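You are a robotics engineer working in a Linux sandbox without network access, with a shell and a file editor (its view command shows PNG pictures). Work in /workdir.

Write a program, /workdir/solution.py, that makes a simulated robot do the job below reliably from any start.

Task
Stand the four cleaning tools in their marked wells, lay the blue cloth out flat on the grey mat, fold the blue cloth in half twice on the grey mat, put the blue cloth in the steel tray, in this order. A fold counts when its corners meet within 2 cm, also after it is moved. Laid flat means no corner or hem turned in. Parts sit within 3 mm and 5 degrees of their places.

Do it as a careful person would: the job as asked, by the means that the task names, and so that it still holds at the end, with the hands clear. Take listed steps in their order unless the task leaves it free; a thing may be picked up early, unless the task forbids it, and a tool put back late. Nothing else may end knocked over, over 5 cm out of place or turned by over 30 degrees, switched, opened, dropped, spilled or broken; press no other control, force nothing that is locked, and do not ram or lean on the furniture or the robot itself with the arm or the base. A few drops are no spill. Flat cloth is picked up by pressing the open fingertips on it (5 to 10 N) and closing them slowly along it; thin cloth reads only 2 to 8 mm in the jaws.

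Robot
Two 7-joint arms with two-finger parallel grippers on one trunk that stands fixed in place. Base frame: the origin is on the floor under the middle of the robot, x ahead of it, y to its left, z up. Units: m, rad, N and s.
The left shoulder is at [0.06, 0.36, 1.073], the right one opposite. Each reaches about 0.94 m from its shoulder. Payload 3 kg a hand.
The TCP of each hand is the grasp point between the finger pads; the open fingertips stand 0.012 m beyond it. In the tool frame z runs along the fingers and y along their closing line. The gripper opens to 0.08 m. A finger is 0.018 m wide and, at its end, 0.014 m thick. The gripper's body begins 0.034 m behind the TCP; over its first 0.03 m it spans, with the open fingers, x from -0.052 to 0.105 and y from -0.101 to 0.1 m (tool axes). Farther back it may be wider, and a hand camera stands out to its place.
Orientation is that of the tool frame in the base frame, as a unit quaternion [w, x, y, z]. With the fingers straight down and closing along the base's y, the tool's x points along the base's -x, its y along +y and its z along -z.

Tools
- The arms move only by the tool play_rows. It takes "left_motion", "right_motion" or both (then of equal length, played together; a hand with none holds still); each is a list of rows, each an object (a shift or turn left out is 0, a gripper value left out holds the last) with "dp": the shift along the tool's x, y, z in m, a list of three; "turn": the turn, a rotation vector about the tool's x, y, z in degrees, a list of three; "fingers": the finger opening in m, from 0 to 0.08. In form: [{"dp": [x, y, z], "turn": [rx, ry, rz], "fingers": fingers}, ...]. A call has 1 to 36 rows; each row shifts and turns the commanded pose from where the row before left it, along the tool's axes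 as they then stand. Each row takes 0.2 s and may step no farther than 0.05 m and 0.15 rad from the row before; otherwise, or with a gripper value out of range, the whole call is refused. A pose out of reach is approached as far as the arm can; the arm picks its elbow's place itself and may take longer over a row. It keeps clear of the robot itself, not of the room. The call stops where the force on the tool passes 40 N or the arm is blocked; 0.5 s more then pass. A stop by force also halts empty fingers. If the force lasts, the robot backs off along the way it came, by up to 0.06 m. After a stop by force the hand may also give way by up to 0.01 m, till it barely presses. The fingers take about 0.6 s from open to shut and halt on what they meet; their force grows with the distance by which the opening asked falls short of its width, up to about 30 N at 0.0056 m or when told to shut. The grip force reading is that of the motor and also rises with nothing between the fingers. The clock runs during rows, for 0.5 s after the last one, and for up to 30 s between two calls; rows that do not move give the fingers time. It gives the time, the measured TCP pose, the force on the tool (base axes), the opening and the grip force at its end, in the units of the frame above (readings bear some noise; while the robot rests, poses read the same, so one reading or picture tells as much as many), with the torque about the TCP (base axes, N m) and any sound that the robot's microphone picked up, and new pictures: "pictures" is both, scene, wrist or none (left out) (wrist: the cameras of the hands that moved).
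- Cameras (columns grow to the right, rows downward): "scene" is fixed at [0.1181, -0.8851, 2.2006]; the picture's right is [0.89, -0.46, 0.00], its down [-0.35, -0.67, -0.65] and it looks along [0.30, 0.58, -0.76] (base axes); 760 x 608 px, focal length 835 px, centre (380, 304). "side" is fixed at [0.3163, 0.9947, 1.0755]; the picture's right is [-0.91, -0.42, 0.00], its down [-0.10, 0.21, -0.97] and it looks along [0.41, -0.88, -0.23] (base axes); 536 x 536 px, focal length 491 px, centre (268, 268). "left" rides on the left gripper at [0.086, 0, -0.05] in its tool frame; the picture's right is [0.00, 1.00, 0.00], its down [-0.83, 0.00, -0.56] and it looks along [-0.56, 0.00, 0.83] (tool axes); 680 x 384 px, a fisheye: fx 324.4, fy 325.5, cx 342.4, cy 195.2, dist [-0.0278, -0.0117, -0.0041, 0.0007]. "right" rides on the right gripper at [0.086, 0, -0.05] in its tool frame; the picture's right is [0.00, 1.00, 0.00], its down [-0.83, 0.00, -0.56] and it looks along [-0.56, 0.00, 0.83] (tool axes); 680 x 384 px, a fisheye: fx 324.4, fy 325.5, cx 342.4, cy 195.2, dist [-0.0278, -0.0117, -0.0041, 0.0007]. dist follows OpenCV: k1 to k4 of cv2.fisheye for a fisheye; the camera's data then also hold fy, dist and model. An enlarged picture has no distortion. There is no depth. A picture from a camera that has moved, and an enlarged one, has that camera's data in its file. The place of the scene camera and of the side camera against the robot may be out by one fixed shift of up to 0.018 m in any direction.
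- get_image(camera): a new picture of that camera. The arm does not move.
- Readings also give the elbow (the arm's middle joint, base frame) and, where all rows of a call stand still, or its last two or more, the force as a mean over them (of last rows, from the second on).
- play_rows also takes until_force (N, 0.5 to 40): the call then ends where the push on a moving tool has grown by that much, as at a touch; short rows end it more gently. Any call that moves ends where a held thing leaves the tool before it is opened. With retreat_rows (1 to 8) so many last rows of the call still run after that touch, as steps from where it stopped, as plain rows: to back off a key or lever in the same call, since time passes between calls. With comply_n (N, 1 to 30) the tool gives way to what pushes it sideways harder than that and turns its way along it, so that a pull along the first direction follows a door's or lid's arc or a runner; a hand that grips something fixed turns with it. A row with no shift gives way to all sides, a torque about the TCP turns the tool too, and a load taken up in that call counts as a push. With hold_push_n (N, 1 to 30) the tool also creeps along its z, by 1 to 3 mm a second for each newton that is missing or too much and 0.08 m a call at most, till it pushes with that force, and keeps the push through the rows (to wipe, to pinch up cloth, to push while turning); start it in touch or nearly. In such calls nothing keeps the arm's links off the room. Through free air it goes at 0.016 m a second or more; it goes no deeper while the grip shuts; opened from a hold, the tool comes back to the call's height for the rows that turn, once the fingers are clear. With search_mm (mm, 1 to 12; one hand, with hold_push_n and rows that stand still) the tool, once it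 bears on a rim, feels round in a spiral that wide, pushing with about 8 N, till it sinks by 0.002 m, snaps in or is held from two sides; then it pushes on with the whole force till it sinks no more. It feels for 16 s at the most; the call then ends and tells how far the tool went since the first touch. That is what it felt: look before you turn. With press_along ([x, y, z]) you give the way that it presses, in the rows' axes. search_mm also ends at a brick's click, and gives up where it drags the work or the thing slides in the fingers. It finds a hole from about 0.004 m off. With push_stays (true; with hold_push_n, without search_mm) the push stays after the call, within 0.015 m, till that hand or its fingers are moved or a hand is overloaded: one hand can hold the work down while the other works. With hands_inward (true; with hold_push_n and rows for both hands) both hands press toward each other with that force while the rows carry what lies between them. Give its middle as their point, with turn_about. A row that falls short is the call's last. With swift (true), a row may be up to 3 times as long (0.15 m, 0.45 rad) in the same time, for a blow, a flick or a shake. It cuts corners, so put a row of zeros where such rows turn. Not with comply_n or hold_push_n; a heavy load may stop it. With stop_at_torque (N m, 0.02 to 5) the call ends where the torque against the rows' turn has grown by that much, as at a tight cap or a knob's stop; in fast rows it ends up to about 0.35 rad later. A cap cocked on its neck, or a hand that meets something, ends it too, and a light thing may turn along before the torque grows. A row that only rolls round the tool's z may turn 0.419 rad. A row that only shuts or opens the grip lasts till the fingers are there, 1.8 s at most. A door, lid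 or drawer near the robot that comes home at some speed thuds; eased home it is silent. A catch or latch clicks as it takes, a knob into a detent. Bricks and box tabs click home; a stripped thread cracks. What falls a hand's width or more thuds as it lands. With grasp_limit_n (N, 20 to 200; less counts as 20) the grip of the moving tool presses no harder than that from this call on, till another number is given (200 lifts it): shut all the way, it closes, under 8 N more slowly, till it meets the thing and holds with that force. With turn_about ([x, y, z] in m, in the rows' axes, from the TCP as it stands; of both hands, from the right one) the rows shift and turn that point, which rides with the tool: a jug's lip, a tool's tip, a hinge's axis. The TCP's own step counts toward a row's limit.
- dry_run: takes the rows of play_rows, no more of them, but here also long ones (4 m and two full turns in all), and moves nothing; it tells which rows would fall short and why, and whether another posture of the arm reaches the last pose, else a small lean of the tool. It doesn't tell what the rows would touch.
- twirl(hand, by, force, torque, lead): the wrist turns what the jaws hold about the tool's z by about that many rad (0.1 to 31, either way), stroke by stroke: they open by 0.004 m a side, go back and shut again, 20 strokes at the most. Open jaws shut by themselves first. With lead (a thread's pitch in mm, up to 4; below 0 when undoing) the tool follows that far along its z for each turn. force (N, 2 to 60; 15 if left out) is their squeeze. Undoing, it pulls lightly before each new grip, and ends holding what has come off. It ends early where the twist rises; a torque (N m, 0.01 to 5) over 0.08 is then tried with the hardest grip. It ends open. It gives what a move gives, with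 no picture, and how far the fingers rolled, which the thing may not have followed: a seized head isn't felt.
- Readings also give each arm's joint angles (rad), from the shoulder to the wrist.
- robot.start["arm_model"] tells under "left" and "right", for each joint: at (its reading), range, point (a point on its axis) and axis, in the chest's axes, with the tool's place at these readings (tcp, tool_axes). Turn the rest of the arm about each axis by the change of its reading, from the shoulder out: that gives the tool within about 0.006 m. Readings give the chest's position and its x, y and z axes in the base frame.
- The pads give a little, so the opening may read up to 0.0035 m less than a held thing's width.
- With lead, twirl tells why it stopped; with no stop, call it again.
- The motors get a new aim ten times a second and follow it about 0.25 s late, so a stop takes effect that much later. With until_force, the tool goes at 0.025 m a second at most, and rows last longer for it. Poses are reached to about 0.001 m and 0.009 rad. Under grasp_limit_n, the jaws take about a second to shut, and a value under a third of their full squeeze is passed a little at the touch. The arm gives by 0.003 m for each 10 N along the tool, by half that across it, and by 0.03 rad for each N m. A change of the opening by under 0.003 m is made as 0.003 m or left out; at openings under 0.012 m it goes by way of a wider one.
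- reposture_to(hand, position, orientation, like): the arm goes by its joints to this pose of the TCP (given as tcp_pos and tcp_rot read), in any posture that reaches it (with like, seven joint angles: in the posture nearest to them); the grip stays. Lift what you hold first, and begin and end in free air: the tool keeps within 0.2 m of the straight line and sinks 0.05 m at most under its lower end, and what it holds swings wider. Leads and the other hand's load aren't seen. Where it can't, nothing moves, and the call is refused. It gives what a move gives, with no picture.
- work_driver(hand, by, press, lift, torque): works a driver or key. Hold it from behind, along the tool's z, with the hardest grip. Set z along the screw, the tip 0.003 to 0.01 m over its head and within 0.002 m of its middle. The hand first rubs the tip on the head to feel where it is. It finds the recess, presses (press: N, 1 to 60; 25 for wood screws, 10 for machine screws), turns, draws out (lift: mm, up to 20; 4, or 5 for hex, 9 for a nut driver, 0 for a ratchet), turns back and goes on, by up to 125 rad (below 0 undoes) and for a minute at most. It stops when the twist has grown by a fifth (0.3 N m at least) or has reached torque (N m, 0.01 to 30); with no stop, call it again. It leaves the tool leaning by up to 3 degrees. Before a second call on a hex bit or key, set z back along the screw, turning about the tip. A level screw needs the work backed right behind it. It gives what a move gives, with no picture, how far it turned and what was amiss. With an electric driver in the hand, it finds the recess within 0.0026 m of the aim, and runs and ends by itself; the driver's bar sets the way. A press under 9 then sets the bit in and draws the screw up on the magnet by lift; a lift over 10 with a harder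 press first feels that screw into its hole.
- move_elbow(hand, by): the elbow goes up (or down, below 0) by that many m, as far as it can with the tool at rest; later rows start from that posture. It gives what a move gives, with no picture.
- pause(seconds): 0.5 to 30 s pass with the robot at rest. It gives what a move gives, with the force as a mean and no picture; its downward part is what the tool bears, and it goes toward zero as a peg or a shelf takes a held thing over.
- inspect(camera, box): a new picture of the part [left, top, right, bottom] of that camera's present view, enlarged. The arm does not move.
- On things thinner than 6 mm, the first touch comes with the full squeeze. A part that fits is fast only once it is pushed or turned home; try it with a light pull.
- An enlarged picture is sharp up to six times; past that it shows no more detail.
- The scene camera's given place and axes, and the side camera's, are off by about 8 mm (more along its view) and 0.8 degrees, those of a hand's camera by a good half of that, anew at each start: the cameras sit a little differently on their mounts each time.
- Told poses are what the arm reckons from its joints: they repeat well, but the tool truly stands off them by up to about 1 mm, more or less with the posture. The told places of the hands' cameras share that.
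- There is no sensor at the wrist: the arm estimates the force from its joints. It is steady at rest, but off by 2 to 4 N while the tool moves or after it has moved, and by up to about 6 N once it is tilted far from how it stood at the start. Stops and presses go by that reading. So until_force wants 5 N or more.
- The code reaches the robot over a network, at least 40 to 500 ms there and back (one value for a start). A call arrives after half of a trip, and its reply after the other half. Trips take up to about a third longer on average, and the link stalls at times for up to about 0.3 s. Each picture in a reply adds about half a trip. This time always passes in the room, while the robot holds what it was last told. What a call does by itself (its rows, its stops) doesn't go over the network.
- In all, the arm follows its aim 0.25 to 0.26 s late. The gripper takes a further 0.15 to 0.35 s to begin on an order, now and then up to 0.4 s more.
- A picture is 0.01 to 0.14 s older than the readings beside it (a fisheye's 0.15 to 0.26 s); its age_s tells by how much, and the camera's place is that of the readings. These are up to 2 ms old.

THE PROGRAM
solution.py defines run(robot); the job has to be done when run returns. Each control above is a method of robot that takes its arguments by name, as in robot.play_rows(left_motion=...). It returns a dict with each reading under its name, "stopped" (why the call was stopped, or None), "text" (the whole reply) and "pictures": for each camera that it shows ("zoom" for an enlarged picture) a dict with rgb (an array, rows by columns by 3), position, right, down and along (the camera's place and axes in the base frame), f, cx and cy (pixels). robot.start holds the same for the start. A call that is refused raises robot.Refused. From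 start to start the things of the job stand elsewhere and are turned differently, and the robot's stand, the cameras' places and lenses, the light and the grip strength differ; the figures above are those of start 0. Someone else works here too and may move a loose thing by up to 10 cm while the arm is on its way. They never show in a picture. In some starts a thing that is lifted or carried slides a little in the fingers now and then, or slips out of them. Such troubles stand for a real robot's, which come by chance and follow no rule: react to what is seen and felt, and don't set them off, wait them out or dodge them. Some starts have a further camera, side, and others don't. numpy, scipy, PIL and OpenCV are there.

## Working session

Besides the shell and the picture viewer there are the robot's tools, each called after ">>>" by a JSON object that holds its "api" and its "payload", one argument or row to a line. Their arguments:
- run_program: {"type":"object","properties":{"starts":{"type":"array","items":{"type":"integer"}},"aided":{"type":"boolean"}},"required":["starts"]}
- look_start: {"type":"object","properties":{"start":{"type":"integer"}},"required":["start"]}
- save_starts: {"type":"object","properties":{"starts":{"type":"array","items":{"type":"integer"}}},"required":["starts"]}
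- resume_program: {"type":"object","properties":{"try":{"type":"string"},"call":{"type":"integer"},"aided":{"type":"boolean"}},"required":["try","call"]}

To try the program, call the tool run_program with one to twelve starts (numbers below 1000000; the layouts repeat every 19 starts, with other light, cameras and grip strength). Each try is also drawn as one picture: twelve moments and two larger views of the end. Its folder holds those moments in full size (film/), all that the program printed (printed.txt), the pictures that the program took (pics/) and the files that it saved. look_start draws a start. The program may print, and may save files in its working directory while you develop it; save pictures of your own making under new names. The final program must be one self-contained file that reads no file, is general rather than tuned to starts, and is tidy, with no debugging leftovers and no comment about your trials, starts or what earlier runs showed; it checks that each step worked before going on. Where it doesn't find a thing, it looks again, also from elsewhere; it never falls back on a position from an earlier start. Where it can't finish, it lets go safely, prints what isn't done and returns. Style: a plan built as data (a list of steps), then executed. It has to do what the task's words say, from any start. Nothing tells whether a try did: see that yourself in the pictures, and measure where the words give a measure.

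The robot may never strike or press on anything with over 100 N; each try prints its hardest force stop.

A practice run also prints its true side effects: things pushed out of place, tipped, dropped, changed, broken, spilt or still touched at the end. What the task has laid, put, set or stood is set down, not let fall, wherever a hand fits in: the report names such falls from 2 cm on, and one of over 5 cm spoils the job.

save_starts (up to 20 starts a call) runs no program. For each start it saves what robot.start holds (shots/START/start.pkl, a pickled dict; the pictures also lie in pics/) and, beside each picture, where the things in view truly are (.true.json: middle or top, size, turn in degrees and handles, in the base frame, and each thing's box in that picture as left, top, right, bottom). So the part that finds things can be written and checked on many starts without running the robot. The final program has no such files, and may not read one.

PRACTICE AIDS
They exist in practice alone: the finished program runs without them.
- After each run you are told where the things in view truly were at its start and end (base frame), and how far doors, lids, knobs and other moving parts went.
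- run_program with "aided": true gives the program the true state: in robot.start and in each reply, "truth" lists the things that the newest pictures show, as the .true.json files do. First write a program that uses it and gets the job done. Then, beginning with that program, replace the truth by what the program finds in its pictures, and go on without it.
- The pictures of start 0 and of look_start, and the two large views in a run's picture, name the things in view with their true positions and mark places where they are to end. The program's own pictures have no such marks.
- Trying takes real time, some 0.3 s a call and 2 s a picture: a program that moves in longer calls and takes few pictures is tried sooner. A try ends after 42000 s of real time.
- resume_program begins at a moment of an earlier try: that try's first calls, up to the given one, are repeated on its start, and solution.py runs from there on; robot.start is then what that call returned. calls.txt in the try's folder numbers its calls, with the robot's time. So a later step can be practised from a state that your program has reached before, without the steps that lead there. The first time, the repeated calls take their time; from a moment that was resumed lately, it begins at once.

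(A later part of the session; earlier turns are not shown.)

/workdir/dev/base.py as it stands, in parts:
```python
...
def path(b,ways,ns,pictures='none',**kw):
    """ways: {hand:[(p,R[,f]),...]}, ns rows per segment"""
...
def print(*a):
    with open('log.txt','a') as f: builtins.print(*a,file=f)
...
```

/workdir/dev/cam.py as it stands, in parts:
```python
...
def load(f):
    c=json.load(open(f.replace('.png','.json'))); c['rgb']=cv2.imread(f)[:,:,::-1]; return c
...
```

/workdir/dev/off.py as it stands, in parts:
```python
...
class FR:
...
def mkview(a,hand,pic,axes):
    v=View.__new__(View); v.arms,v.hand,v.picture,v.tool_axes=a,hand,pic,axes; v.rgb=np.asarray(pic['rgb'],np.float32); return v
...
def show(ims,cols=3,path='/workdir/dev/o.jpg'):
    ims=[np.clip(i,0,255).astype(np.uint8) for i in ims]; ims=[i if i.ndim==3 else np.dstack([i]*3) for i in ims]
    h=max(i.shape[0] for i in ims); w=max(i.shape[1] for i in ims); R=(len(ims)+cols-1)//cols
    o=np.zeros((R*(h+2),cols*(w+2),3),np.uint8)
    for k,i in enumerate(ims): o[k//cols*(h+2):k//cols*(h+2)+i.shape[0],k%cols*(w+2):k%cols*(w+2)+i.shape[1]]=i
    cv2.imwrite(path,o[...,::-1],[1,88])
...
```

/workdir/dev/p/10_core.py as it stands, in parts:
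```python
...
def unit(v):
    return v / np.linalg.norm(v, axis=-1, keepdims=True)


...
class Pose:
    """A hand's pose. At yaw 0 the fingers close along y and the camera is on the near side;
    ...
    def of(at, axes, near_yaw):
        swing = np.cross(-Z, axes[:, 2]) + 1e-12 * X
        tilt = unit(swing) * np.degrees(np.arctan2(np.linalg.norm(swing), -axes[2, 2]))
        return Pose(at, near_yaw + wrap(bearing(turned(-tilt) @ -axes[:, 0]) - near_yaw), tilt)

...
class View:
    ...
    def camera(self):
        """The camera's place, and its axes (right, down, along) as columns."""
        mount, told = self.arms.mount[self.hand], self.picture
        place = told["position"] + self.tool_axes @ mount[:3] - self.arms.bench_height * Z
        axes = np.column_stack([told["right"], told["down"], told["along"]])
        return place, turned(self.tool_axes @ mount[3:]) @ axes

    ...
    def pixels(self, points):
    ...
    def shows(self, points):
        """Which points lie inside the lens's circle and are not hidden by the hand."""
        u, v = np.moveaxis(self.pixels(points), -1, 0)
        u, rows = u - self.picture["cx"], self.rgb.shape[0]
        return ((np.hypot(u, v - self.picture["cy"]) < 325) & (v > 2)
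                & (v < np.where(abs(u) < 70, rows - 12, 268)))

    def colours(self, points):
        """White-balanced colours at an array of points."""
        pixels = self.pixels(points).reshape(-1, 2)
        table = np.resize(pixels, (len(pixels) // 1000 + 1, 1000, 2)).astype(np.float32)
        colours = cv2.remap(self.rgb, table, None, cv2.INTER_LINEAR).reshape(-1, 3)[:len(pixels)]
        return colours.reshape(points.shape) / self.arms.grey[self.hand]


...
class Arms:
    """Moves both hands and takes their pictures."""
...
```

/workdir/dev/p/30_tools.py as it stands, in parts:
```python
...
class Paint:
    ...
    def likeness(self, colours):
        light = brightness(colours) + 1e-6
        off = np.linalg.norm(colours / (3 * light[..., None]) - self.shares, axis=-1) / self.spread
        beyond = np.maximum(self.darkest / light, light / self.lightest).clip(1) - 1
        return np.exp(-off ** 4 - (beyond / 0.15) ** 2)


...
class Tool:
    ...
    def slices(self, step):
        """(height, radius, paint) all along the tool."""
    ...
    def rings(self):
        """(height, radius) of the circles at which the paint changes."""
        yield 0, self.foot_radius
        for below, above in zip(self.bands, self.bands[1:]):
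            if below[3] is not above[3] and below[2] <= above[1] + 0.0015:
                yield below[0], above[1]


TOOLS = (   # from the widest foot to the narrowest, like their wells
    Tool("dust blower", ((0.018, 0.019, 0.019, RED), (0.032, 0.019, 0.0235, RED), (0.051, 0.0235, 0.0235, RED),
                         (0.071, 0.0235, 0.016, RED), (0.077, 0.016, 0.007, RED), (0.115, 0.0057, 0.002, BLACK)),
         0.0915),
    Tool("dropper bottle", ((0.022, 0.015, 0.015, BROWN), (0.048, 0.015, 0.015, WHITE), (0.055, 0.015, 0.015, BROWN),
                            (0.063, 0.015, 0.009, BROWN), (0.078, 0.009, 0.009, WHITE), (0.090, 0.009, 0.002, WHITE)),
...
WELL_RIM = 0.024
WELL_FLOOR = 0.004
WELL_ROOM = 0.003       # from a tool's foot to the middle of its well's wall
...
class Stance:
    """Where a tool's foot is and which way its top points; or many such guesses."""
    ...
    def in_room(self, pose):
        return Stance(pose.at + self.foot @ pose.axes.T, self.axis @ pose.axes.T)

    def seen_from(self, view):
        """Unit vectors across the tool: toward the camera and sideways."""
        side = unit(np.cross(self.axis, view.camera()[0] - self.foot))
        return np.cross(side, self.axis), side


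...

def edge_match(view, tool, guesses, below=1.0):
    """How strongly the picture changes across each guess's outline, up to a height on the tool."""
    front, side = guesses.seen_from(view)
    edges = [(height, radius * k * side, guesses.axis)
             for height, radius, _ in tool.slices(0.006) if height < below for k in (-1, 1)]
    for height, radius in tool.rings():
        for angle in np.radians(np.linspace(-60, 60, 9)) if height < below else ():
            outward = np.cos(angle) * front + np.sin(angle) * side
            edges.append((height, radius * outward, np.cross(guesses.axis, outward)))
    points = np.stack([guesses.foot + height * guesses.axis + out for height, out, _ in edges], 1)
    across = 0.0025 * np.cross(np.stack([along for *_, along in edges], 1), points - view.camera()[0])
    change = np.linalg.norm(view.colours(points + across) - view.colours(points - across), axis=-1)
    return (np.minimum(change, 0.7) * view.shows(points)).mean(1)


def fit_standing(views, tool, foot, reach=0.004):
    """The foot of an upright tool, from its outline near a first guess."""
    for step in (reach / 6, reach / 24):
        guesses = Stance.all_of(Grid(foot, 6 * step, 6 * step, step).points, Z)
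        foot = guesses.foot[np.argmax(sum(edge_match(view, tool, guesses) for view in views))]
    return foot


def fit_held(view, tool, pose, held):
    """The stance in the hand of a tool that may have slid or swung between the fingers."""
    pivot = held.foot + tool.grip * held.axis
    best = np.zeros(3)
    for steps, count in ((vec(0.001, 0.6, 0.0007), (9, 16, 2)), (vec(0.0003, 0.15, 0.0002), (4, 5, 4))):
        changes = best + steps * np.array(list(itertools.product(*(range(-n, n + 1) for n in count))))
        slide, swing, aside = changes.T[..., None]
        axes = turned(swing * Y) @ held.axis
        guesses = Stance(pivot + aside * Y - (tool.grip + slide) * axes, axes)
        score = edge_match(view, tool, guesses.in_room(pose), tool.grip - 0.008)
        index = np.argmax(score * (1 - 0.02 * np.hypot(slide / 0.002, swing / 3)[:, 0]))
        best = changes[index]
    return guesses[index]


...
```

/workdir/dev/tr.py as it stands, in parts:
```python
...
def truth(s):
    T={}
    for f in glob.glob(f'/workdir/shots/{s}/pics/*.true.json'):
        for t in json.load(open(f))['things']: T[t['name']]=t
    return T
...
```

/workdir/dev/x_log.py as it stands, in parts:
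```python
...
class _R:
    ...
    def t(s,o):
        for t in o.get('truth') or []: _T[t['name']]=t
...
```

```bash
cd /workdir && cat > dev/l.sh <<'E'
#!/bin/bash
# l.sh RUN_startS [pattern]
grep -v '^\[.*\] plan\|find_well\|^  File\|^    \|^Traceback' runs/$1/log.txt | grep -E "${2:-.}" | sed 's/ 0\./ ./g; s/-0\./-./g; s/\[0\./[./g; s/  */ /g' | cut -c1-${3:-260}
E
chmod +x dev/l.sh; dev/l.sh 030_start0
```

```text
[4 7s] find_mat ((V4)) -> [.72 .164 . ] 
[14 30s] calibrate (left, (V6, V8, V10, V12, V14), [.72 .164 . ]) -> [.7179 .1662 . ] 
[14 30s] bench .7398903160563443 {'left': array([ .0045, .002 , -.0068, -.0073, .0854, .0811]), 'right': array([., ., ., ., ., .])}
[22 44s] find_standing ((V18, V20, V22), dust blower) -> (S([.5614 .5277 . ] [. . 1.]), .6397) | true [.562, .526, .797] tilt 0
[22 44s] find_standing ((V18, V20, V22), dropper bottle) -> (S([.8632 .5346 . ] [. . 1.]), .7487) | true [.863, .533, .785] tilt 0
[22 44s] find_standing ((V18, V20, V22), swab tube) -> (S([.6344 .5016 . ] [. . 1.]), .9096) | true [.635, .5, .789] tilt 0
[22 44s] find_standing ((V18, V20, V22), lens brush) -> (S([.7594 .4897 . ] [. . 1.]), 1.0222) | true [.76, .489, .791] tilt 0
[25 52s] sight (swab tube, .0080) -> S([.6359 .5017 . ] [. . 1.]) | true [.635, .5, .789] tilt 0
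[27 54s] fingers .038 -> [(0.0378, .0)] P([.636 .502 .1357] y-0 t[. 6.1])
[28 57s] feel_way (P([.6359 .5017 .09 ] y0 t[. 6.])) -> False 
[29 58s] fingers 0 -> [(0.0238, 29.9)] P([.6362 .5017 .0898] y0 t[-. 6.1])
[29 58s] take (swab tube, P([.6344 .5016 .09 ] y0 t[. 6.]), .0380) -> S([-.0094 . .0895] [ .105 . -.995]) | true [.635, .501, .789] tilt 1
[31 61s] look_at_held (swab tube, S([-.0094 . .0895] [ .105 . -.995])) -> (S([-.0082 .0005 .0887] [ .092 . -.996]), V31) | true [.634, .501, .834] tilt 0
[32 63s] carry (swab tube, S([-.0094 . .0895] [ .105 . -.995]), 0) -> S([-.0082 .0005 .0887] [ .092 . -.996]) | true [.682, .394, .834] tilt 1
[33 64s] look_at_held (swab tube, S([-.0082 .0005 .0887] [ .092 . -.996])) -> (S([-.0084 .0005 .0886] [ .094 . -.996]), V33) | true [.683, .395, .834] tilt 1
[35 65s] STOP stopped in row 7 (left hand): the force on the tool changed by as much as was asked; the commanded pose now li
[35 67s] feel_way (P([.6839 .3952 .09 ] y-0 t[. 5.4])) -> True 
[36 69s] fingers .038 -> [(0.0378, .1)] P([.685 .3954 .0959] y-0 t[.3 5.5])
[38 72s] fingers .08 -> [(0.08, .1)] P([.6847 .3956 .1495] y-0 t[.3 5.5])
[39 73s] sight (swab tube, .0020) -> S([.6867 .3964 .004 ] [. . 1.]) | true [.684, .395, .795] tilt 0
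[39 73s] set_down (swab tube, S([-.0082 .0005 .0887] [ .092 . -.996]), 0, .0380) -> None | true [.684, .395, .795] tilt 0
[42 80s] sight (lens brush, .0080) -> S([.7597 .4887 . ] [. . 1.]) | true [.76, .489, .791] tilt 0
[44 82s] fingers .032 -> [(0.0324, .1)] P([.7599 .4883 .1342] y-90 t[.2 .2])
[45 86s] feel_way (P([.7597 .4887 .0725] y-90 t[. .])) -> False 
[46 87s] fingers 0 -> [(0.0144, 29.6)] P([.7598 .4882 .0732] y-90 t[-. -.2])
[46 87s] take (lens brush, P([.7594 .4897 .0725] y-90 t[. .]), .0320) -> S([. . .0725] [ . . -1.]) | true [.76, .489, .792] tilt 0
[48 90s] look_at_held (lens brush, S([. . .0725] [ . . -1.])) -> (S([ .0004 -.0005 .0719] [-.005 . -1. ]), V48) | true [.76, .489, .926] tilt 0
[49 94s] carry (lens brush, S([. . .0725] [ . . -1.]), 0) -> S([ .0004 -.0005 .0719] [-.005 . -1. ]) | true [.622, .395, .926] tilt 0
[50 95s] look_at_held (lens brush, S([ .0004 -.0005 .0719] [-.005 . -1. ])) -> (S([-. .0004 .0719] [-. . -1.]), V50) | true [.622, .395, .926] tilt 0
[52 97s] STOP stopped in row 7 (left hand): the force on the tool changed by as much as was asked; the commanded pose now li
[52 99s] feel_way (P([.6224 .3953 .0729] y0 t[ . -.])) -> True 
[53 100s] fingers .032 -> [(0.0324, .0)] P([.6224 .3953 .079 ] y-0 t[-.1 -.1])
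[55 104s] fingers .08 -> [(0.0796, .2)] P([.6221 .3947 .15 ] y-0 t[-.1 -.1])
[56 104s] sight (lens brush, .0020) -> S([.6259 .3964 .004 ] [. . 1.]) | true [.621, .395, .798] tilt 0
[56 104s] set_down (lens brush, S([ .0004 -.0005 .0719] [-.005 . -1. ]), 0, .0320) -> None | true [.621, .395, .798] tilt 0
[59 109s] sight (dust blower, .0080) -> S([.5629 .5267 . ] [. . 1.]) | true [.562, .526, .797] tilt 0
[61 112s] fingers .026845 -> [(0.0273, .2)] P([.5625 .5264 .1347] y-0 t[-. -.3])
[62 114s] feel_way (P([.5629 .5267 .0915] y0 t[. .])) -> False 
[63 116s] fingers 0 -> [(0.0082, 30.2)] P([.5629 .5261 .0913] y0 t[.2 .2])
[63 116s] take (dust blower, P([.5614 .5277 .0915] y0 t[. .]), .0268) -> S([. . .0915] [ . . -1.]) | true [.562, .526, .798] tilt 1
[65 118s] look_at_held (dust blower, S([. . .0915] [ . . -1.])) -> (S([-.0005 .0008 .0909] [ .005 . -1. ]), V65) | true [.562, .526, .842] tilt 1
[66 122s] carry (dust blower, S([. . .0915] [ . . -1.]), 0) -> S([-.0005 .0008 .0909] [ .005 . -1. ]) | true [.824, .395, .845] tilt 1
[67 123s] look_at_held (dust blower, S([-.0005 .0008 .0909] [ .005 . -1. ])) -> (S([.0123 .0022 .0894] [-.136 . -.991]), V67) | true [.825, .395, .844] tilt 1
[69 125s] STOP stopped in row 5 (left hand): the force on the tool changed by as much as was asked; the commanded pose now li
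[69 126s] feel_way (P([.8255 .3935 .0912] y0 t[ . -7.8])) -> True 
[71 128s] look_at_held (dust blower, S([.0123 .0022 .0894] [-.136 . -.991])) -> (S([.0241 .0029 .0862] [-.266 . -.964]), V71) | true [.828, .392, .841] tilt 7
[73 130s] STOP stopped in row 4 (left hand): the force on the tool changed by as much as was asked; the commanded pose now li
[73 131s] feel_way (P([.8276 .3928 .0905] y0 t[ . -15.5])) -> True 
[75 133s] look_at_held (dust blower, S([.0241 .0029 .0862] [-.266 . -.964])) -> (S([.0392 .0034 .0814] [-.428 . -.904]), V75) | true [.835, .392, .84] tilt 14
[77 134s] STOP stopped in row 4 (left hand): the force on the tool changed by as much as was asked; the commanded pose now li
[77 136s] feel_way (P([.824 .3923 .0913] y0 t[ . -25.4])) -> True 
[79 138s] look_at_held (dust blower, S([.0392 .0034 .0814] [-.428 . -.904])) -> (S([.0532 .0025 .0727] [-.584 . -.812]), V79) | true [.836, .391, .843] tilt 24
[81 141s] feel_way (P([.8262 .3952 .0911] y0 t[ . -35.7])) -> False 
[82 143s] fingers .026845 -> [(0.0273, .2)] P([.8263 .3947 .0904] y0 t[ .6 -35.9])
[84 146s] fingers .08 -> [(0.0796, .1)] P([.8262 .3947 .1512] y0 t[ .6 -35.9])
[85 147s] sight (., dust blower, .0020) TROUBLE the dust blower is no longer where it was
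[85 147s] set_down (., dust blower, S([-.0005 .0008 .0909] [ .005 . -1. ]), 0, .0268) TROUBLE the dust blower is no longer where it was
[85 147s] Traceback (most recent call last):
<run_path>.Trouble: the dust blower is no longer where it was
```

```bash
cd /workdir && dev/l.sh 030_start12 | tail -n +8; echo; dev/l.sh 030_start6 | tail -9
```

```text
[25 48s] sight (swab tube, .0080) -> S([.5835 .4596 . ] [. . 1.]) | true [.583, .458, .789] tilt 0
[27 50s] fingers .038 -> [(0.0381, .1)] P([.5835 .4604 .1351] y30 t[ . -.1])
[28 53s] feel_way (P([.5835 .4596 .09 ] y30 t[. .])) -> False 
[29 54s] fingers 0 -> [(0.0237, 37.0)] P([.5842 .4594 .0898] y30 t[. .])
[29 54s] take (swab tube, P([.583 .4591 .09 ] y30 t[. .]), .0380) -> S([. . .09] [ . . -1.]) | true [.583, .459, .789] tilt 0
[31 57s] look_at_held (swab tube, S([. . .09] [ . . -1.])) -> (S([.0007 .0007 .0893] [-.008 . -1. ]), V31) | true [.582, .458, .834] tilt 0
[32 59s] carry (swab tube, S([. . .09] [ . . -1.]), 30) -> S([.0007 .0007 .0893] [-.008 . -1. ]) | true [.533, .344, .835] tilt 1
[33 60s] look_at_held (swab tube, S([.0007 .0007 .0893] [-.008 . -1. ])) -> (S([.0014 .0012 .0894] [-.016 . -1. ]), V33) | true [.533, .345, .834] tilt 1
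[35 61s] STOP stopped in row 4 (left hand): the force on the tool changed by as much as was asked; the commanded pose now li
[35 62s] feel_way (P([.5344 .3445 .0904] y30 t[ .5 -.8])) -> True 
[37 64s] look_at_held (swab tube, S([.0014 .0012 .0894] [-.016 . -1. ])) -> (S([.0007 .0014 .0897] [-.008 . -1. ]), V37) | true [.533, .345, .832] tilt 1
[39 65s] STOP stopped in row 4 (left hand): the force on the tool changed by as much as was asked; the commanded pose now li
[39 67s] feel_way (P([.5363 .3454 .0907] y30 t[ .2 -.4])) -> True 
[41 69s] look_at_held (swab tube, S([.0007 .0014 .0897] [-.008 . -1. ])) -> (S([.0114 .0007 .0957] [-.118 . -.993]), V41) | true [.535, .345, .833] tilt 0
[43 70s] STOP stopped in row 6 (left hand): the force on the tool changed by as much as was asked; the commanded pose now li
[43 72s] feel_way (P([.5325 .344 .0974] y30 t[ 3.4 -5.8])) -> True 
[45 74s] look_at_held (swab tube, S([.0114 .0007 .0957] [-.118 . -.993])) -> (S([.0213 .0009 .095 ] [-.226 . -.974]), V45) | true [.535, .346, .839] tilt 6
[47 75s] STOP stopped in row 6 (left hand): the force on the tool changed by as much as was asked; the commanded pose now li
[47 76s] feel_way (P([.5327 .3462 .0984] y30 t[ 6.5 -11.3])) -> True 
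[49 78s] look_at_held (swab tube, S([.0213 .0009 .095 ] [-.226 . -.974])) -> (S([.006 .0009 .0972] [-.055 . -.998]), V49) | true [.538, .351, .841] tilt 12
[51 80s] STOP stopped in row 6 (left hand): the force on the tool changed by as much as was asked; the commanded pose now li
[51 81s] feel_way (P([.5358 .3434 .0984] y30 t[ 1.6 -2.7])) -> True 
[52 82s] set_down (., swab tube, S([.0007 .0007 .0893] [-.008 . -1. ]), 30, .0380) TROUBLE the swab tube does not go into its well
[52 82s] Traceback (most recent call last):
<run_path>.Trouble: the swab tube does not go into its well

[42 89s] sight (swab tube, .0080) -> S([.8555 .4696 . ] [. . 1.]) | true [.854, .47, .789] tilt 0
[44 92s] fingers .038 -> [(0.0377, .2)] P([.8554 .4697 .1348] y-45 t[-4. -4.2])
[45 95s] feel_way (P([.8555 .4696 .09 ] y-45 t[-4.2 -4.2])) -> False 
[46 96s] fingers 0 -> [(0.0238, 27.1)] P([.8555 .4694 .09 ] y-45 t[-4.5 -4.3])
[46 96s] take (swab tube, P([.8554 .4698 .09 ] y-45 t[-4.2 -4.2]), .0380) -> S([ .0094 -. .0895] [-.105 . -.995]) | true [.854, .47, .789] tilt 1
[47 96s] STOP stopped in row 4 (left hand): the held thing left the tool; the commanded pose is now the measured one
[47 98s] carry (., swab tube, S([ .0094 -. .0895] [-.105 . -.995]), -15) TROUBLE stopped in row 4 (left hand): the held thing left the tool; the commanded pose is now the measured one
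[47 98s] Traceback (most recent call last):
<run_path>.Trouble: stopped in row 4 (left hand): the held thing left the tool; the commanded pose is now the measured one
```

```bash
cd /workdir && cat >> dev/off.py <<'E'
def loadrun(run):
    """views of a logged run, by call number"""
    out={}
    for d in pickle.load(open(f'/workdir/runs/{run}/views.pkl','rb')):
        fs=glob.glob(f"/workdir/runs/{run}/pics/{d['n']:03d}_{d['hand'] if 'dist' in d['pic'] else '*'}.png")
        if not fs: continue
        a=Arms(FR({})); a.mount=d['mount']; a.grey=d['grey']; a.bench_height=d['bench']
        v=mkview(a,d['hand'],{**d['pic'],'rgb':cv2.imread(fs[0])[...,::-1]},d['axes']); v.pose=Pose.of(d['at'],d['axes'],d['yaw']); v.truth=d['truth']; v.opening=d['opening']; v.n=d['n']; out[d['n']]=v
    return out
E
python3 - <<'E'
exec(open('/workdir/dev/off.py').read())
ims=[]
for run,ns in (('030_start0',(25,31,33,39,48,50,59,65,67)),('030_start12',(31,33,37,41)),('030_start1',None)):
    V=loadrun(run)
    for n in ns or [k for k in V if k>24][:3]:
        ims.append(cv2.resize(V[n].rgb[90:384,232:452],None,fx=1.6,fy=1.6,interpolation=cv2.INTER_CUBIC))
show(ims,6)
E
```

```text
Traceback (most recent call last):
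  File "<stdin>", line 6, in <module>
KeyError: 25
```

View /workdir/dev/o.jpg

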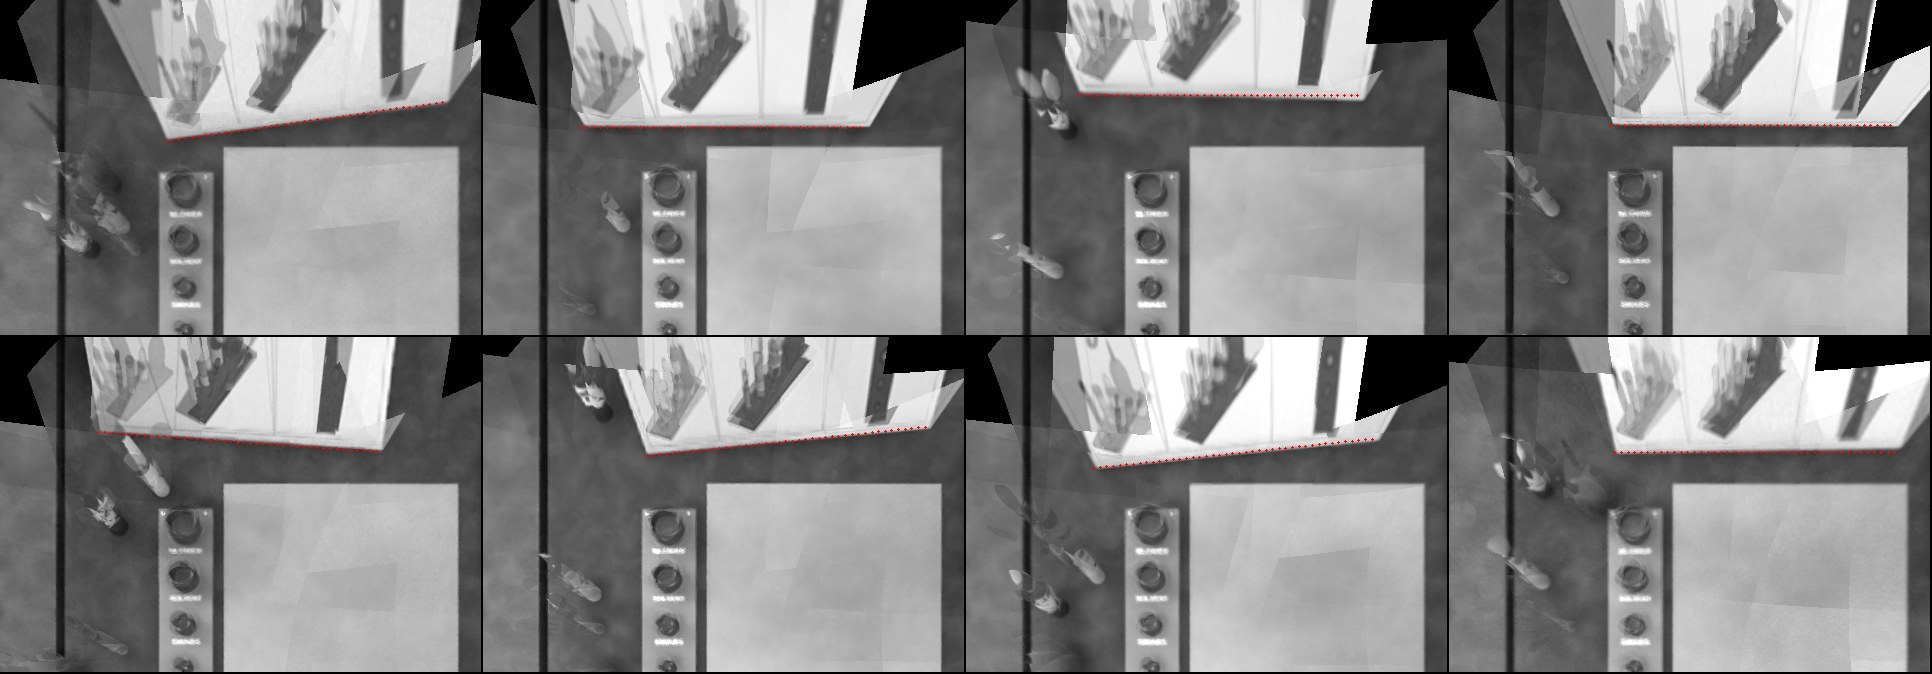

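```bash
cd /workdir && ls runs/030_start0/pics | grep png | tr '\n' ' '; python3 -c "
import pickle;print([d['n'] for d in pickle.load(open('runs/030_start0/views.pkl','rb'))])"; head -8 runs/030_start0/calls.txt; tail -3 runs/030_start0/calls.txt
```

```text
000_left.png 000_right.png 000_scene.png 000_side.png 005_left.png 008_left.png 010_left.png 013_left.png 016_left.png 018_left.png 024_left.png 026_left.png 029_left.png 033_left.png 041_left.png 043_left.png 051_left.png 055_left.png 062_left.png 065_left.png 072_left.png 076_left.png 084_left.png 086_left.png 091_left.png 096_left.png 100_left.png 107_left.png [4, 6, 8, 10, 12, 14, 18, 20, 22, 25, 31, 33, 39, 42, 48, 50, 56, 59, 65, 67, 71, 75, 79, 85]
1 0.9 s play_rows
2 4.0 s play_rows
3 5.7 s play_rows
4 6.6 s play_rows
5 12.5 s play_rows
6 13.4 s play_rows
7 16.9 s play_rows
8 17.8 s play_rows
83 144.1 s play_rows
84 145.9 s play_rows
85 146.9 s play_rows
```

```bash
cd /workdir && python3 - <<'E'
p='/workdir/dev/off.py'; s=open(p).read()
i=s.index('def loadrun')
s=s[:i]+'''def loadrun(run):
    """views of a logged run, by call number"""
    import json,os
    out={}; files=[]
    for f in sorted(glob.glob(f'/workdir/runs/{run}/pics/*.json')):
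        if f.endswith('.true.json'): continue
        j=json.load(open(f)); files.append([f[:-5]+'.png',np.r_[j['position'],j['along'],j['f']/1000]])
    for d in pickle.load(open(f'/workdir/runs/{run}/views.pkl','rb')):
        key=np.r_[d['pic']['position'],d['pic']['along'],d['pic']['f']/1000]
        c=[f for f in files if abs(f[1]-key).max()<1e-5]
        if not c or not os.path.exists(c[0][0]): continue
        files=[f for f in files if f is not c[0]]
        a=Arms(FR({})); a.mount=d['mount']; a.grey=d['grey']; a.bench_height=d['bench']
        v=mkview(a,d['hand'],{**d['pic'],'rgb':cv2.imread(c[0][0])[...,::-1]},d['axes']); v.pose=Pose.of(d['at'],d['axes'],d['yaw']); v.truth=d['truth']; v.opening=d['opening']; v.n=d['n']; v.file=c[0][0]; out[d['n']]=v
    return out
'''
open(p,'w').write(s)
E
python3 - <<'E'
exec(open('/workdir/dev/off.py').read())
ims=[]
for run,ns in (('030_start0',(25,31,33,39,48,50,59,65,67)),('030_start12',(31,33,37,41)),('030_start1',None)):
    V=loadrun(run)
    for n in ns or [k for k in V if k>24][:3]:
        ims.append(cv2.resize(V[n].rgb[90:384,232:452],None,fx=1.6,fy=1.6,interpolation=cv2.INTER_CUBIC))
show(ims,6)
E
```

```text
(no output)
```

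View /workdir/dev/o.jpg

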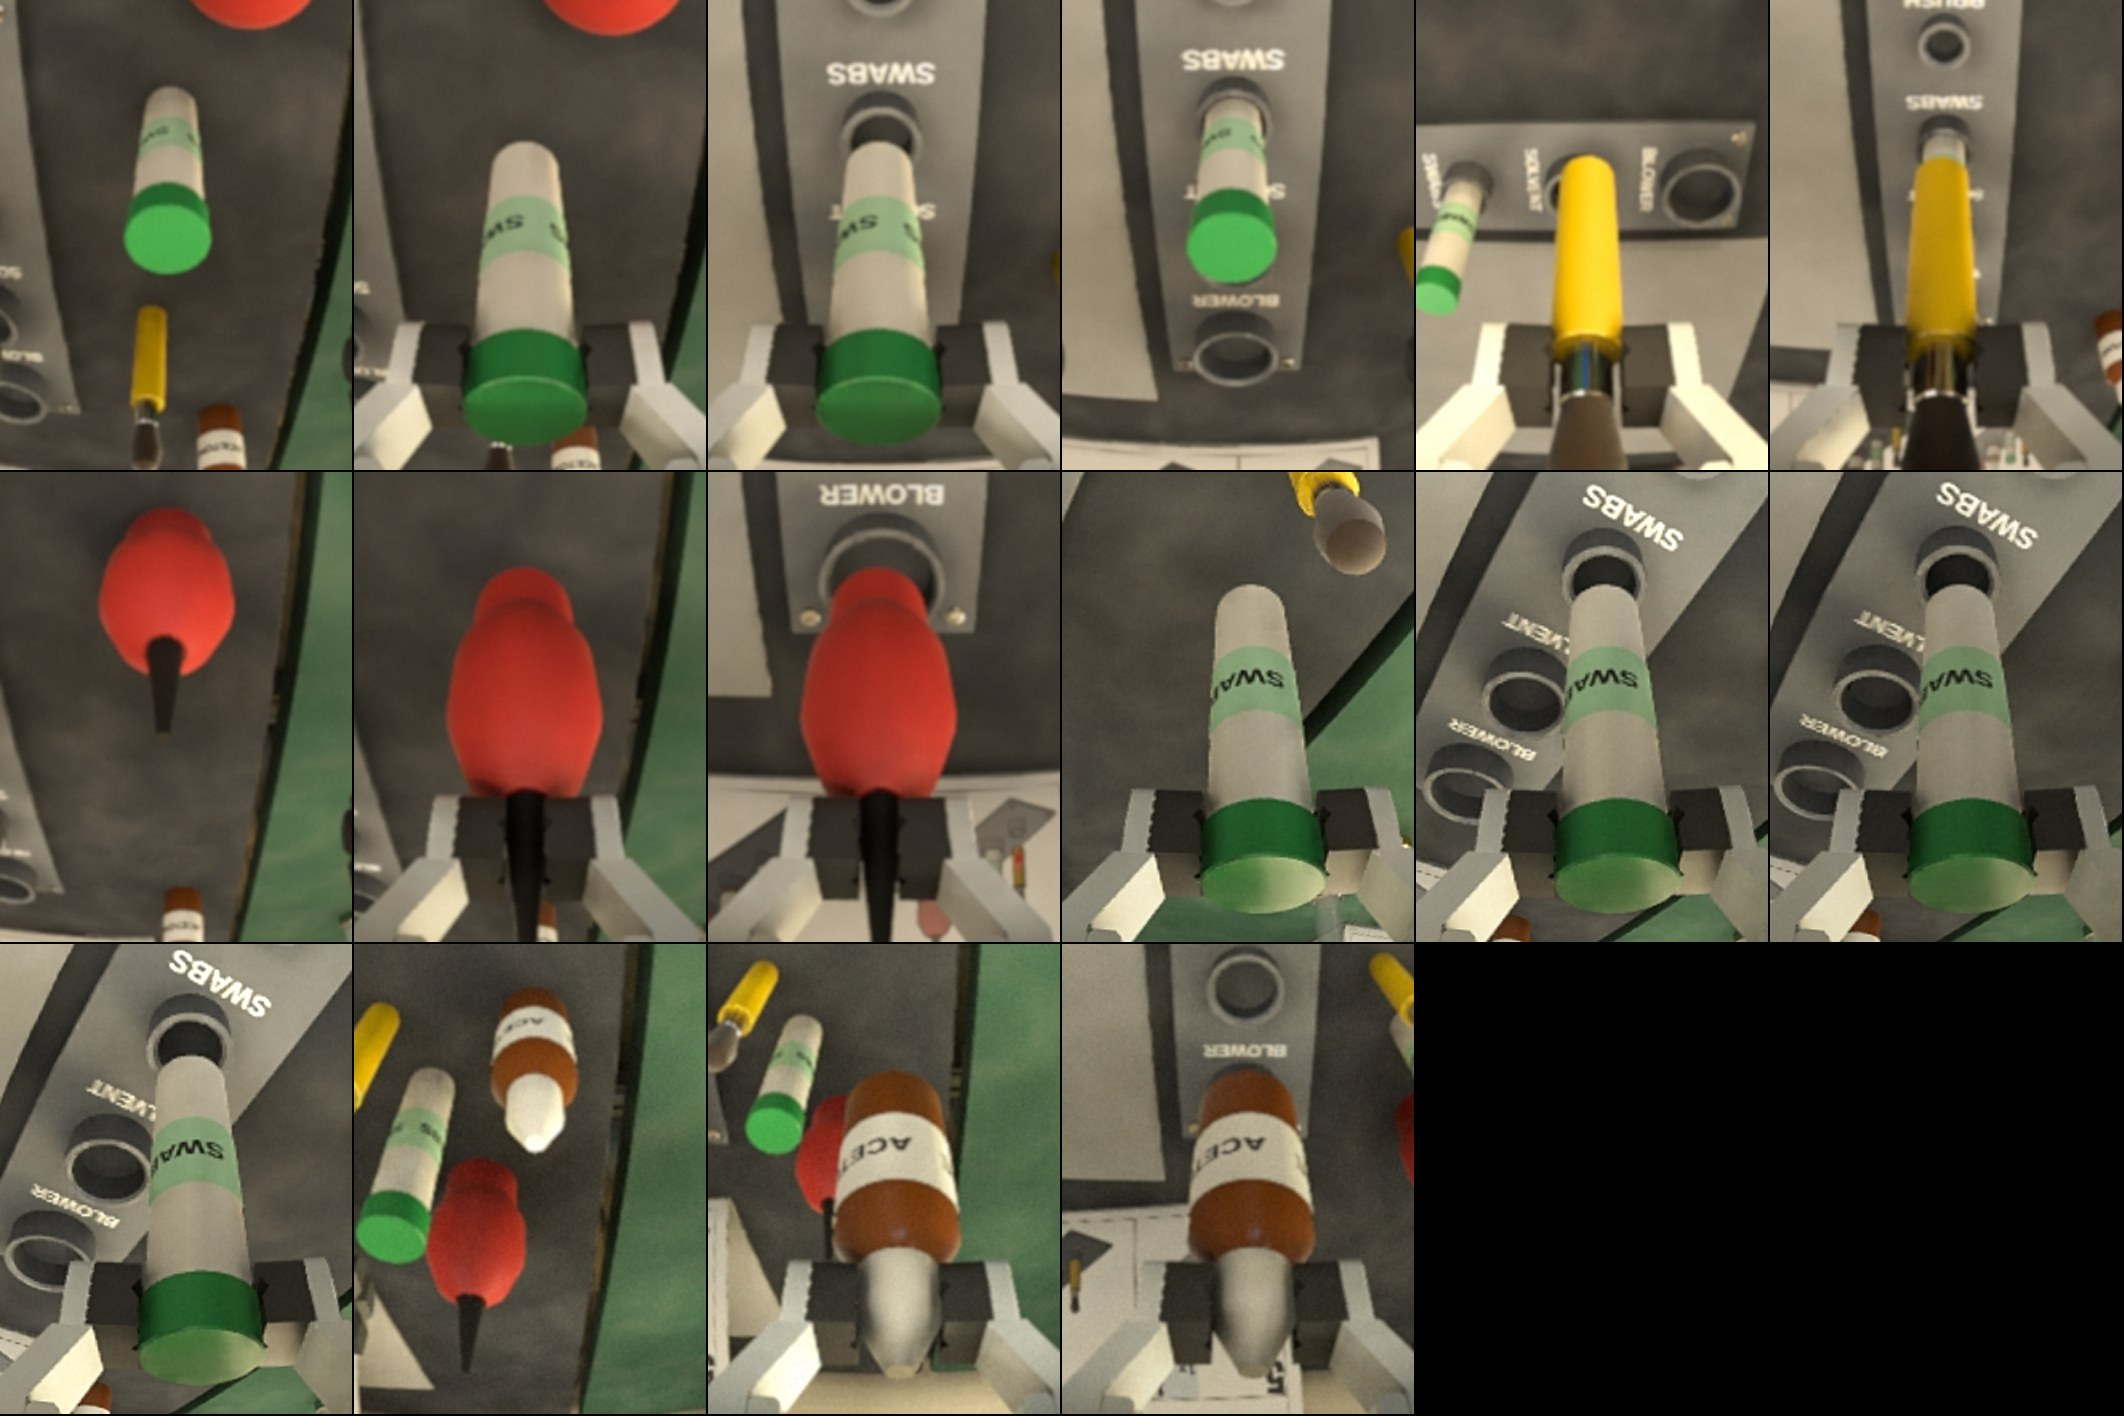

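```bash
cd /workdir && python3 - <<'E'
p='/workdir/dev/p/30_tools.py'; s=open(p).read()
i=s.index('def edge_match'); j=s.index('def fit_standing')
s=s[:i]+'''def edge_match(view, tool, guesses, heights=(0, 1)):
    """How sharply the tool's paints end at each guess's outline, between two heights on it."""
    front, side = guesses.seen_from(view)
    edges = [(height, k * radius * side, k * guesses.axis, paint)
             for height, radius, paint in tool.slices(0.007) if paint for k in (-1, 1)]
    for height, radius, paint in tool.rings():
        for angle in np.radians(np.linspace(-60, 60, 11)):
            outward = np.cos(angle) * front + np.sin(angle) * side
            edges.append((height, radius * outward, np.cross(guesses.axis, outward), paint))
    edges = [edge for edge in edges if heights[0] <= edge[0] < heights[1]]
    points = np.stack([guesses.foot + height * guesses.axis + out for height, out, *_ in edges], 1)
    inward = np.cross(view.camera()[0] - points, np.stack([edge[2] for edge in edges], 1))
    deep, inner, outer = (view.colours(points + angle * inward) for angle in (0.009, 0.0025, -0.0025))
    like = np.stack([edge[3].likeness(deep[:, k]) for k, edge in enumerate(edges)], 1)
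    change = np.linalg.norm(outer - deep, axis=-1) - np.linalg.norm(inner - deep, axis=-1)
    return ((0.2 + like) * np.tanh(change / 0.3) * view.shows(points)).mean(1)


'''+s[j:]
s=s.replace('''        """(height, radius) of the circles at which the paint changes."""
        yield 0, self.foot_radius
        for below, above in zip(self.bands, self.bands[1:]):
            if below[3] is not above[3] and below[2] <= above[1] + 0.0015:
                yield below[0], above[1]
''','''        """(height, radius, paint) of the circles at which a paint begins."""
        yield 0, self.foot_radius, self.bands[0][3]
        for below, above in zip(self.bands, self.bands[1:]):
            if above[3] not in (None, below[3]):
                yield below[0], above[1], above[3]
''')
s=s.replace("guesses.in_room(pose), tool.grip - 0.008)","guesses.in_room(pose), (0, tool.grip - 0.005))")
s=s.replace("WELL_FLOOR = 0.004","WELL_FLOOR = 0.006")
open(p,'w').write(s)
E
cat > dev/t6.py <<'E'
exec(open('/workdir/dev/off.py').read())
import re,time
NAME={t.name:t for t in TOOLS}
ims=[]
for run in sys.argv[1:]:
    V=loadrun(run); held=None; cnt=0
    for l in open(f'runs/{run}/log.txt'):
        m=re.match(r'\[(\d+) \d+s\] take \((.*?), .*-> S\(\[(.*?)\] \[(.*?)\]',l)
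        if m: tool=NAME[m[2]]; held=Stance(np.array(m[3].split(),float),unit(np.array(m[4].split(),float))); cnt=0; print(run,tool.name)
        m=re.match(r'\[(\d+) \d+s\] look_at_held',l)
        if m and cnt<4:
            cnt+=1; v=V[int(m[1])]; t=time.time(); h=fit_held(v,tool,v.pose,held); tr=v.truth[tool.name]; r=h.in_room(v.pose)
            print('   ',m[1],np.round((h.foot-held.foot)*1e3,1),np.round(np.degrees(h.axis-held.axis),1),'centre err',np.round((r.foot+r.axis*tool.length/2+.74*Z-tr['centre'])*1e3,1),round(time.time()-t,1))
            if cnt==2:
                im=cv2.resize(v.rgb,None,fx=3,fy=3,interpolation=cv2.INTER_CUBIC); fr,sd=r.seen_from(v)
                P=[r.foot+hh*r.axis+k*rr*sd for hh,rr,_ in tool.slices(.004) for k in(-1,1)]+[r.foot+hh*r.axis+rr*(np.cos(q)*fr+np.sin(q)*sd) for hh,rr,_ in tool.rings() for q in np.linspace(-1.4,1.4,11)]
                for u in v.pixels(np.array(P)): cv2.circle(im,tuple(np.rint((u+.5)*3-.5).astype(int)),1,(0,255,255),-1)
                ims.append(im[130*3:,280*3:410*3])
show(ims[:10],5)
E
python3 dev/t6.py 030_start{0,1,5,12,18}
```

```text
030_start0 swab tube
    31 [ 2.3  0.5 -1.8] [-1.3  0.  -0.1] centre err [0.9 1.3 2.4] 0.2
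    33 [ 2.3  0.5 -2.1] [-1.3  0.  -0.1] centre err [-0.1  1.1  1.9] 0.2
030_start0 lens brush
    48 [-0.6 -0.5  0.6] [0.4 0.  0. ] centre err [-0.6 -0.4 -0.1] 0.1
    50 [-2.6  0.5  3.3] [1.9 0.  0. ] centre err [ 1.5  0.9 -2.5] 0.1
030_start0 dust blower
    65 [-0.2  0.5 -1.3] [0.1 0.  0. ] centre err [0.8 0.8 1.4] 0.1
    67 [-0.5  0.7 -1.6] [0.3 0.  0. ] centre err [0.8 0.9 1.4] 0.1
    71 [ 0.9  0.5 -2. ] [-0.6  0.   0. ] centre err [1.1 1.7 1.3] 0.1
    75 [ 1.4  0.4 -1.3] [-0.9  0.   0. ] centre err [0.3 0.9 1.7] 0.1
030_start1 dropper bottle
    31 [ 0.4  0.9 -0.3] [-0.3  0.   0. ] centre err [ 0.2 -0.5  1.2] 0.2
    33 [ 0.2  0.7 -0. ] [-0.1  0.   0. ] centre err [ 0.7 -0.4  1. ] 0.2
030_start1 swab tube
    48 [ 0.5  0.  -2.7] [-0.3  0.   0. ] centre err [-0.8 -0.1  3.2] 0.2
    50 [ 0.7  0.  -2.4] [-0.4  0.   0. ] centre err [-1.2 -0.7  2.7] 0.2
    54 [ 2.5  0.9 -2. ] [-1.6  0.   0. ] centre err [-1.6  0.5  1.9] 0.2
030_start1 dust blower
    69 [-0.9  0.9 -1.7] [0.6 0.  0. ] centre err [-0.5  0.   0.8] 0.1
    71 [-1.4 -0.4 -1.7] [0.9 0.  0. ] centre err [-0.4 -0.8  0.5] 0.1
    75 [-0.9  0.8 -1.3] [0.6 0.  0. ] centre err [-0.9  0.3  0.2] 0.1
    79 [ 0.9  1.5 -1.7] [-0.6  0.   0. ] centre err [-0.9  1.1  0.2] 0.1
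030_start5 dropper bottle
    31 [ 1.2  0.5 -0.7] [-0.9  0.   0. ] centre err [1.6 1.6 0.7] 0.1
    33 [ 1.8  0.3 -0.7] [-1.3  0.   0. ] centre err [0.7 1.6 0.7] 0.1
030_start5 swab tube
    48 [ 1.1  0.1 -2.6] [-0.7  0.   0. ] centre err [-0.   0.9  2.5] 0.1
    50 [ 0.7 -0.2 -2.7] [-0.4  0.   0. ] centre err [0.1 0.7 2.6] 0.1
030_start5 dust blower
    65 [ 0.2  0.5 -1. ] [-0.1  0.   0. ] centre err [2.4 0.4 0.9] 0.1
    67 [ 0.   1.1 -1.3] [0. 0. 0.] centre err [1.3 1.3 0.1] 0.1
    71 [ 0.5  1.4 -1.3] [-0.3  0.   0. ] centre err [1.3 1.1 0.2] 0.1
    75 [ 1.7  0.5 -1.3] [-1.  0.  0.] centre err [1.3 1.1 0. ] 0.1
030_start12 swab tube
    31 [ 1.8  0.9 -2.3] [-1.2  0.   0. ] centre err [0.1 1.6 2.4] 0.1
    33 [ 2.5  1.  -2.3] [-1.6  0.   0. ] centre err [0.3 0.7 2.4] 0.1
    37 [ 1.8  1.2 -2.3] [-1.2  0.   0. ] centre err [-0.   0.9  2.4] 0.1
    41 [ 2.8  1.  -2. ] [-1.8  0.   0. ] centre err [0.1 1.3 1.6] 0.1
030_start18 dropper bottle
    31 [ 1.8  0.  -0.4] [-1.3  0.   0. ] centre err [ 0.9 -2.2  0.8] 0.1
    33 [ 1.4  0.2 -0.3] [-1.  0.  0.] centre err [ 1.2 -1.1  0.7] 0.1
030_start18 swab tube
    48 [ 0.5 -0.9 -2. ] [-0.3  0.   0. ] centre err [-0.7 -0.1  3. ] 0.1
    50 [ 0.  -0.9 -2. ] [0. 0. 0.] centre err [-0.8 -0.5  3. ] 0.1
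030_start18 lens brush
    65 [-0.8  0.7 -0.3] [0.6 0.  0. ] centre err [ 0.8 -0.2  0.4] 0.1
    67 [-1.1  0.7  0.4] [0.9 0.  0. ] centre err [ 0.4  0.5 -0.6] 0.1
    71 [ 1.  -0.4  0.1] [-0.7  0.   0. ] centre err [-0.2 -0.2  1.1] 0.1
030_start18 dust blower
    86 [-0.5  1.2 -1.3] [0.3 0.  0. ] centre err [0.5 0.5 1.5] 0.1
    88 [-0.9  0.2 -1. ] [0.6 0.  0. ] centre err [1.  0.1 1.5] 0.1
```

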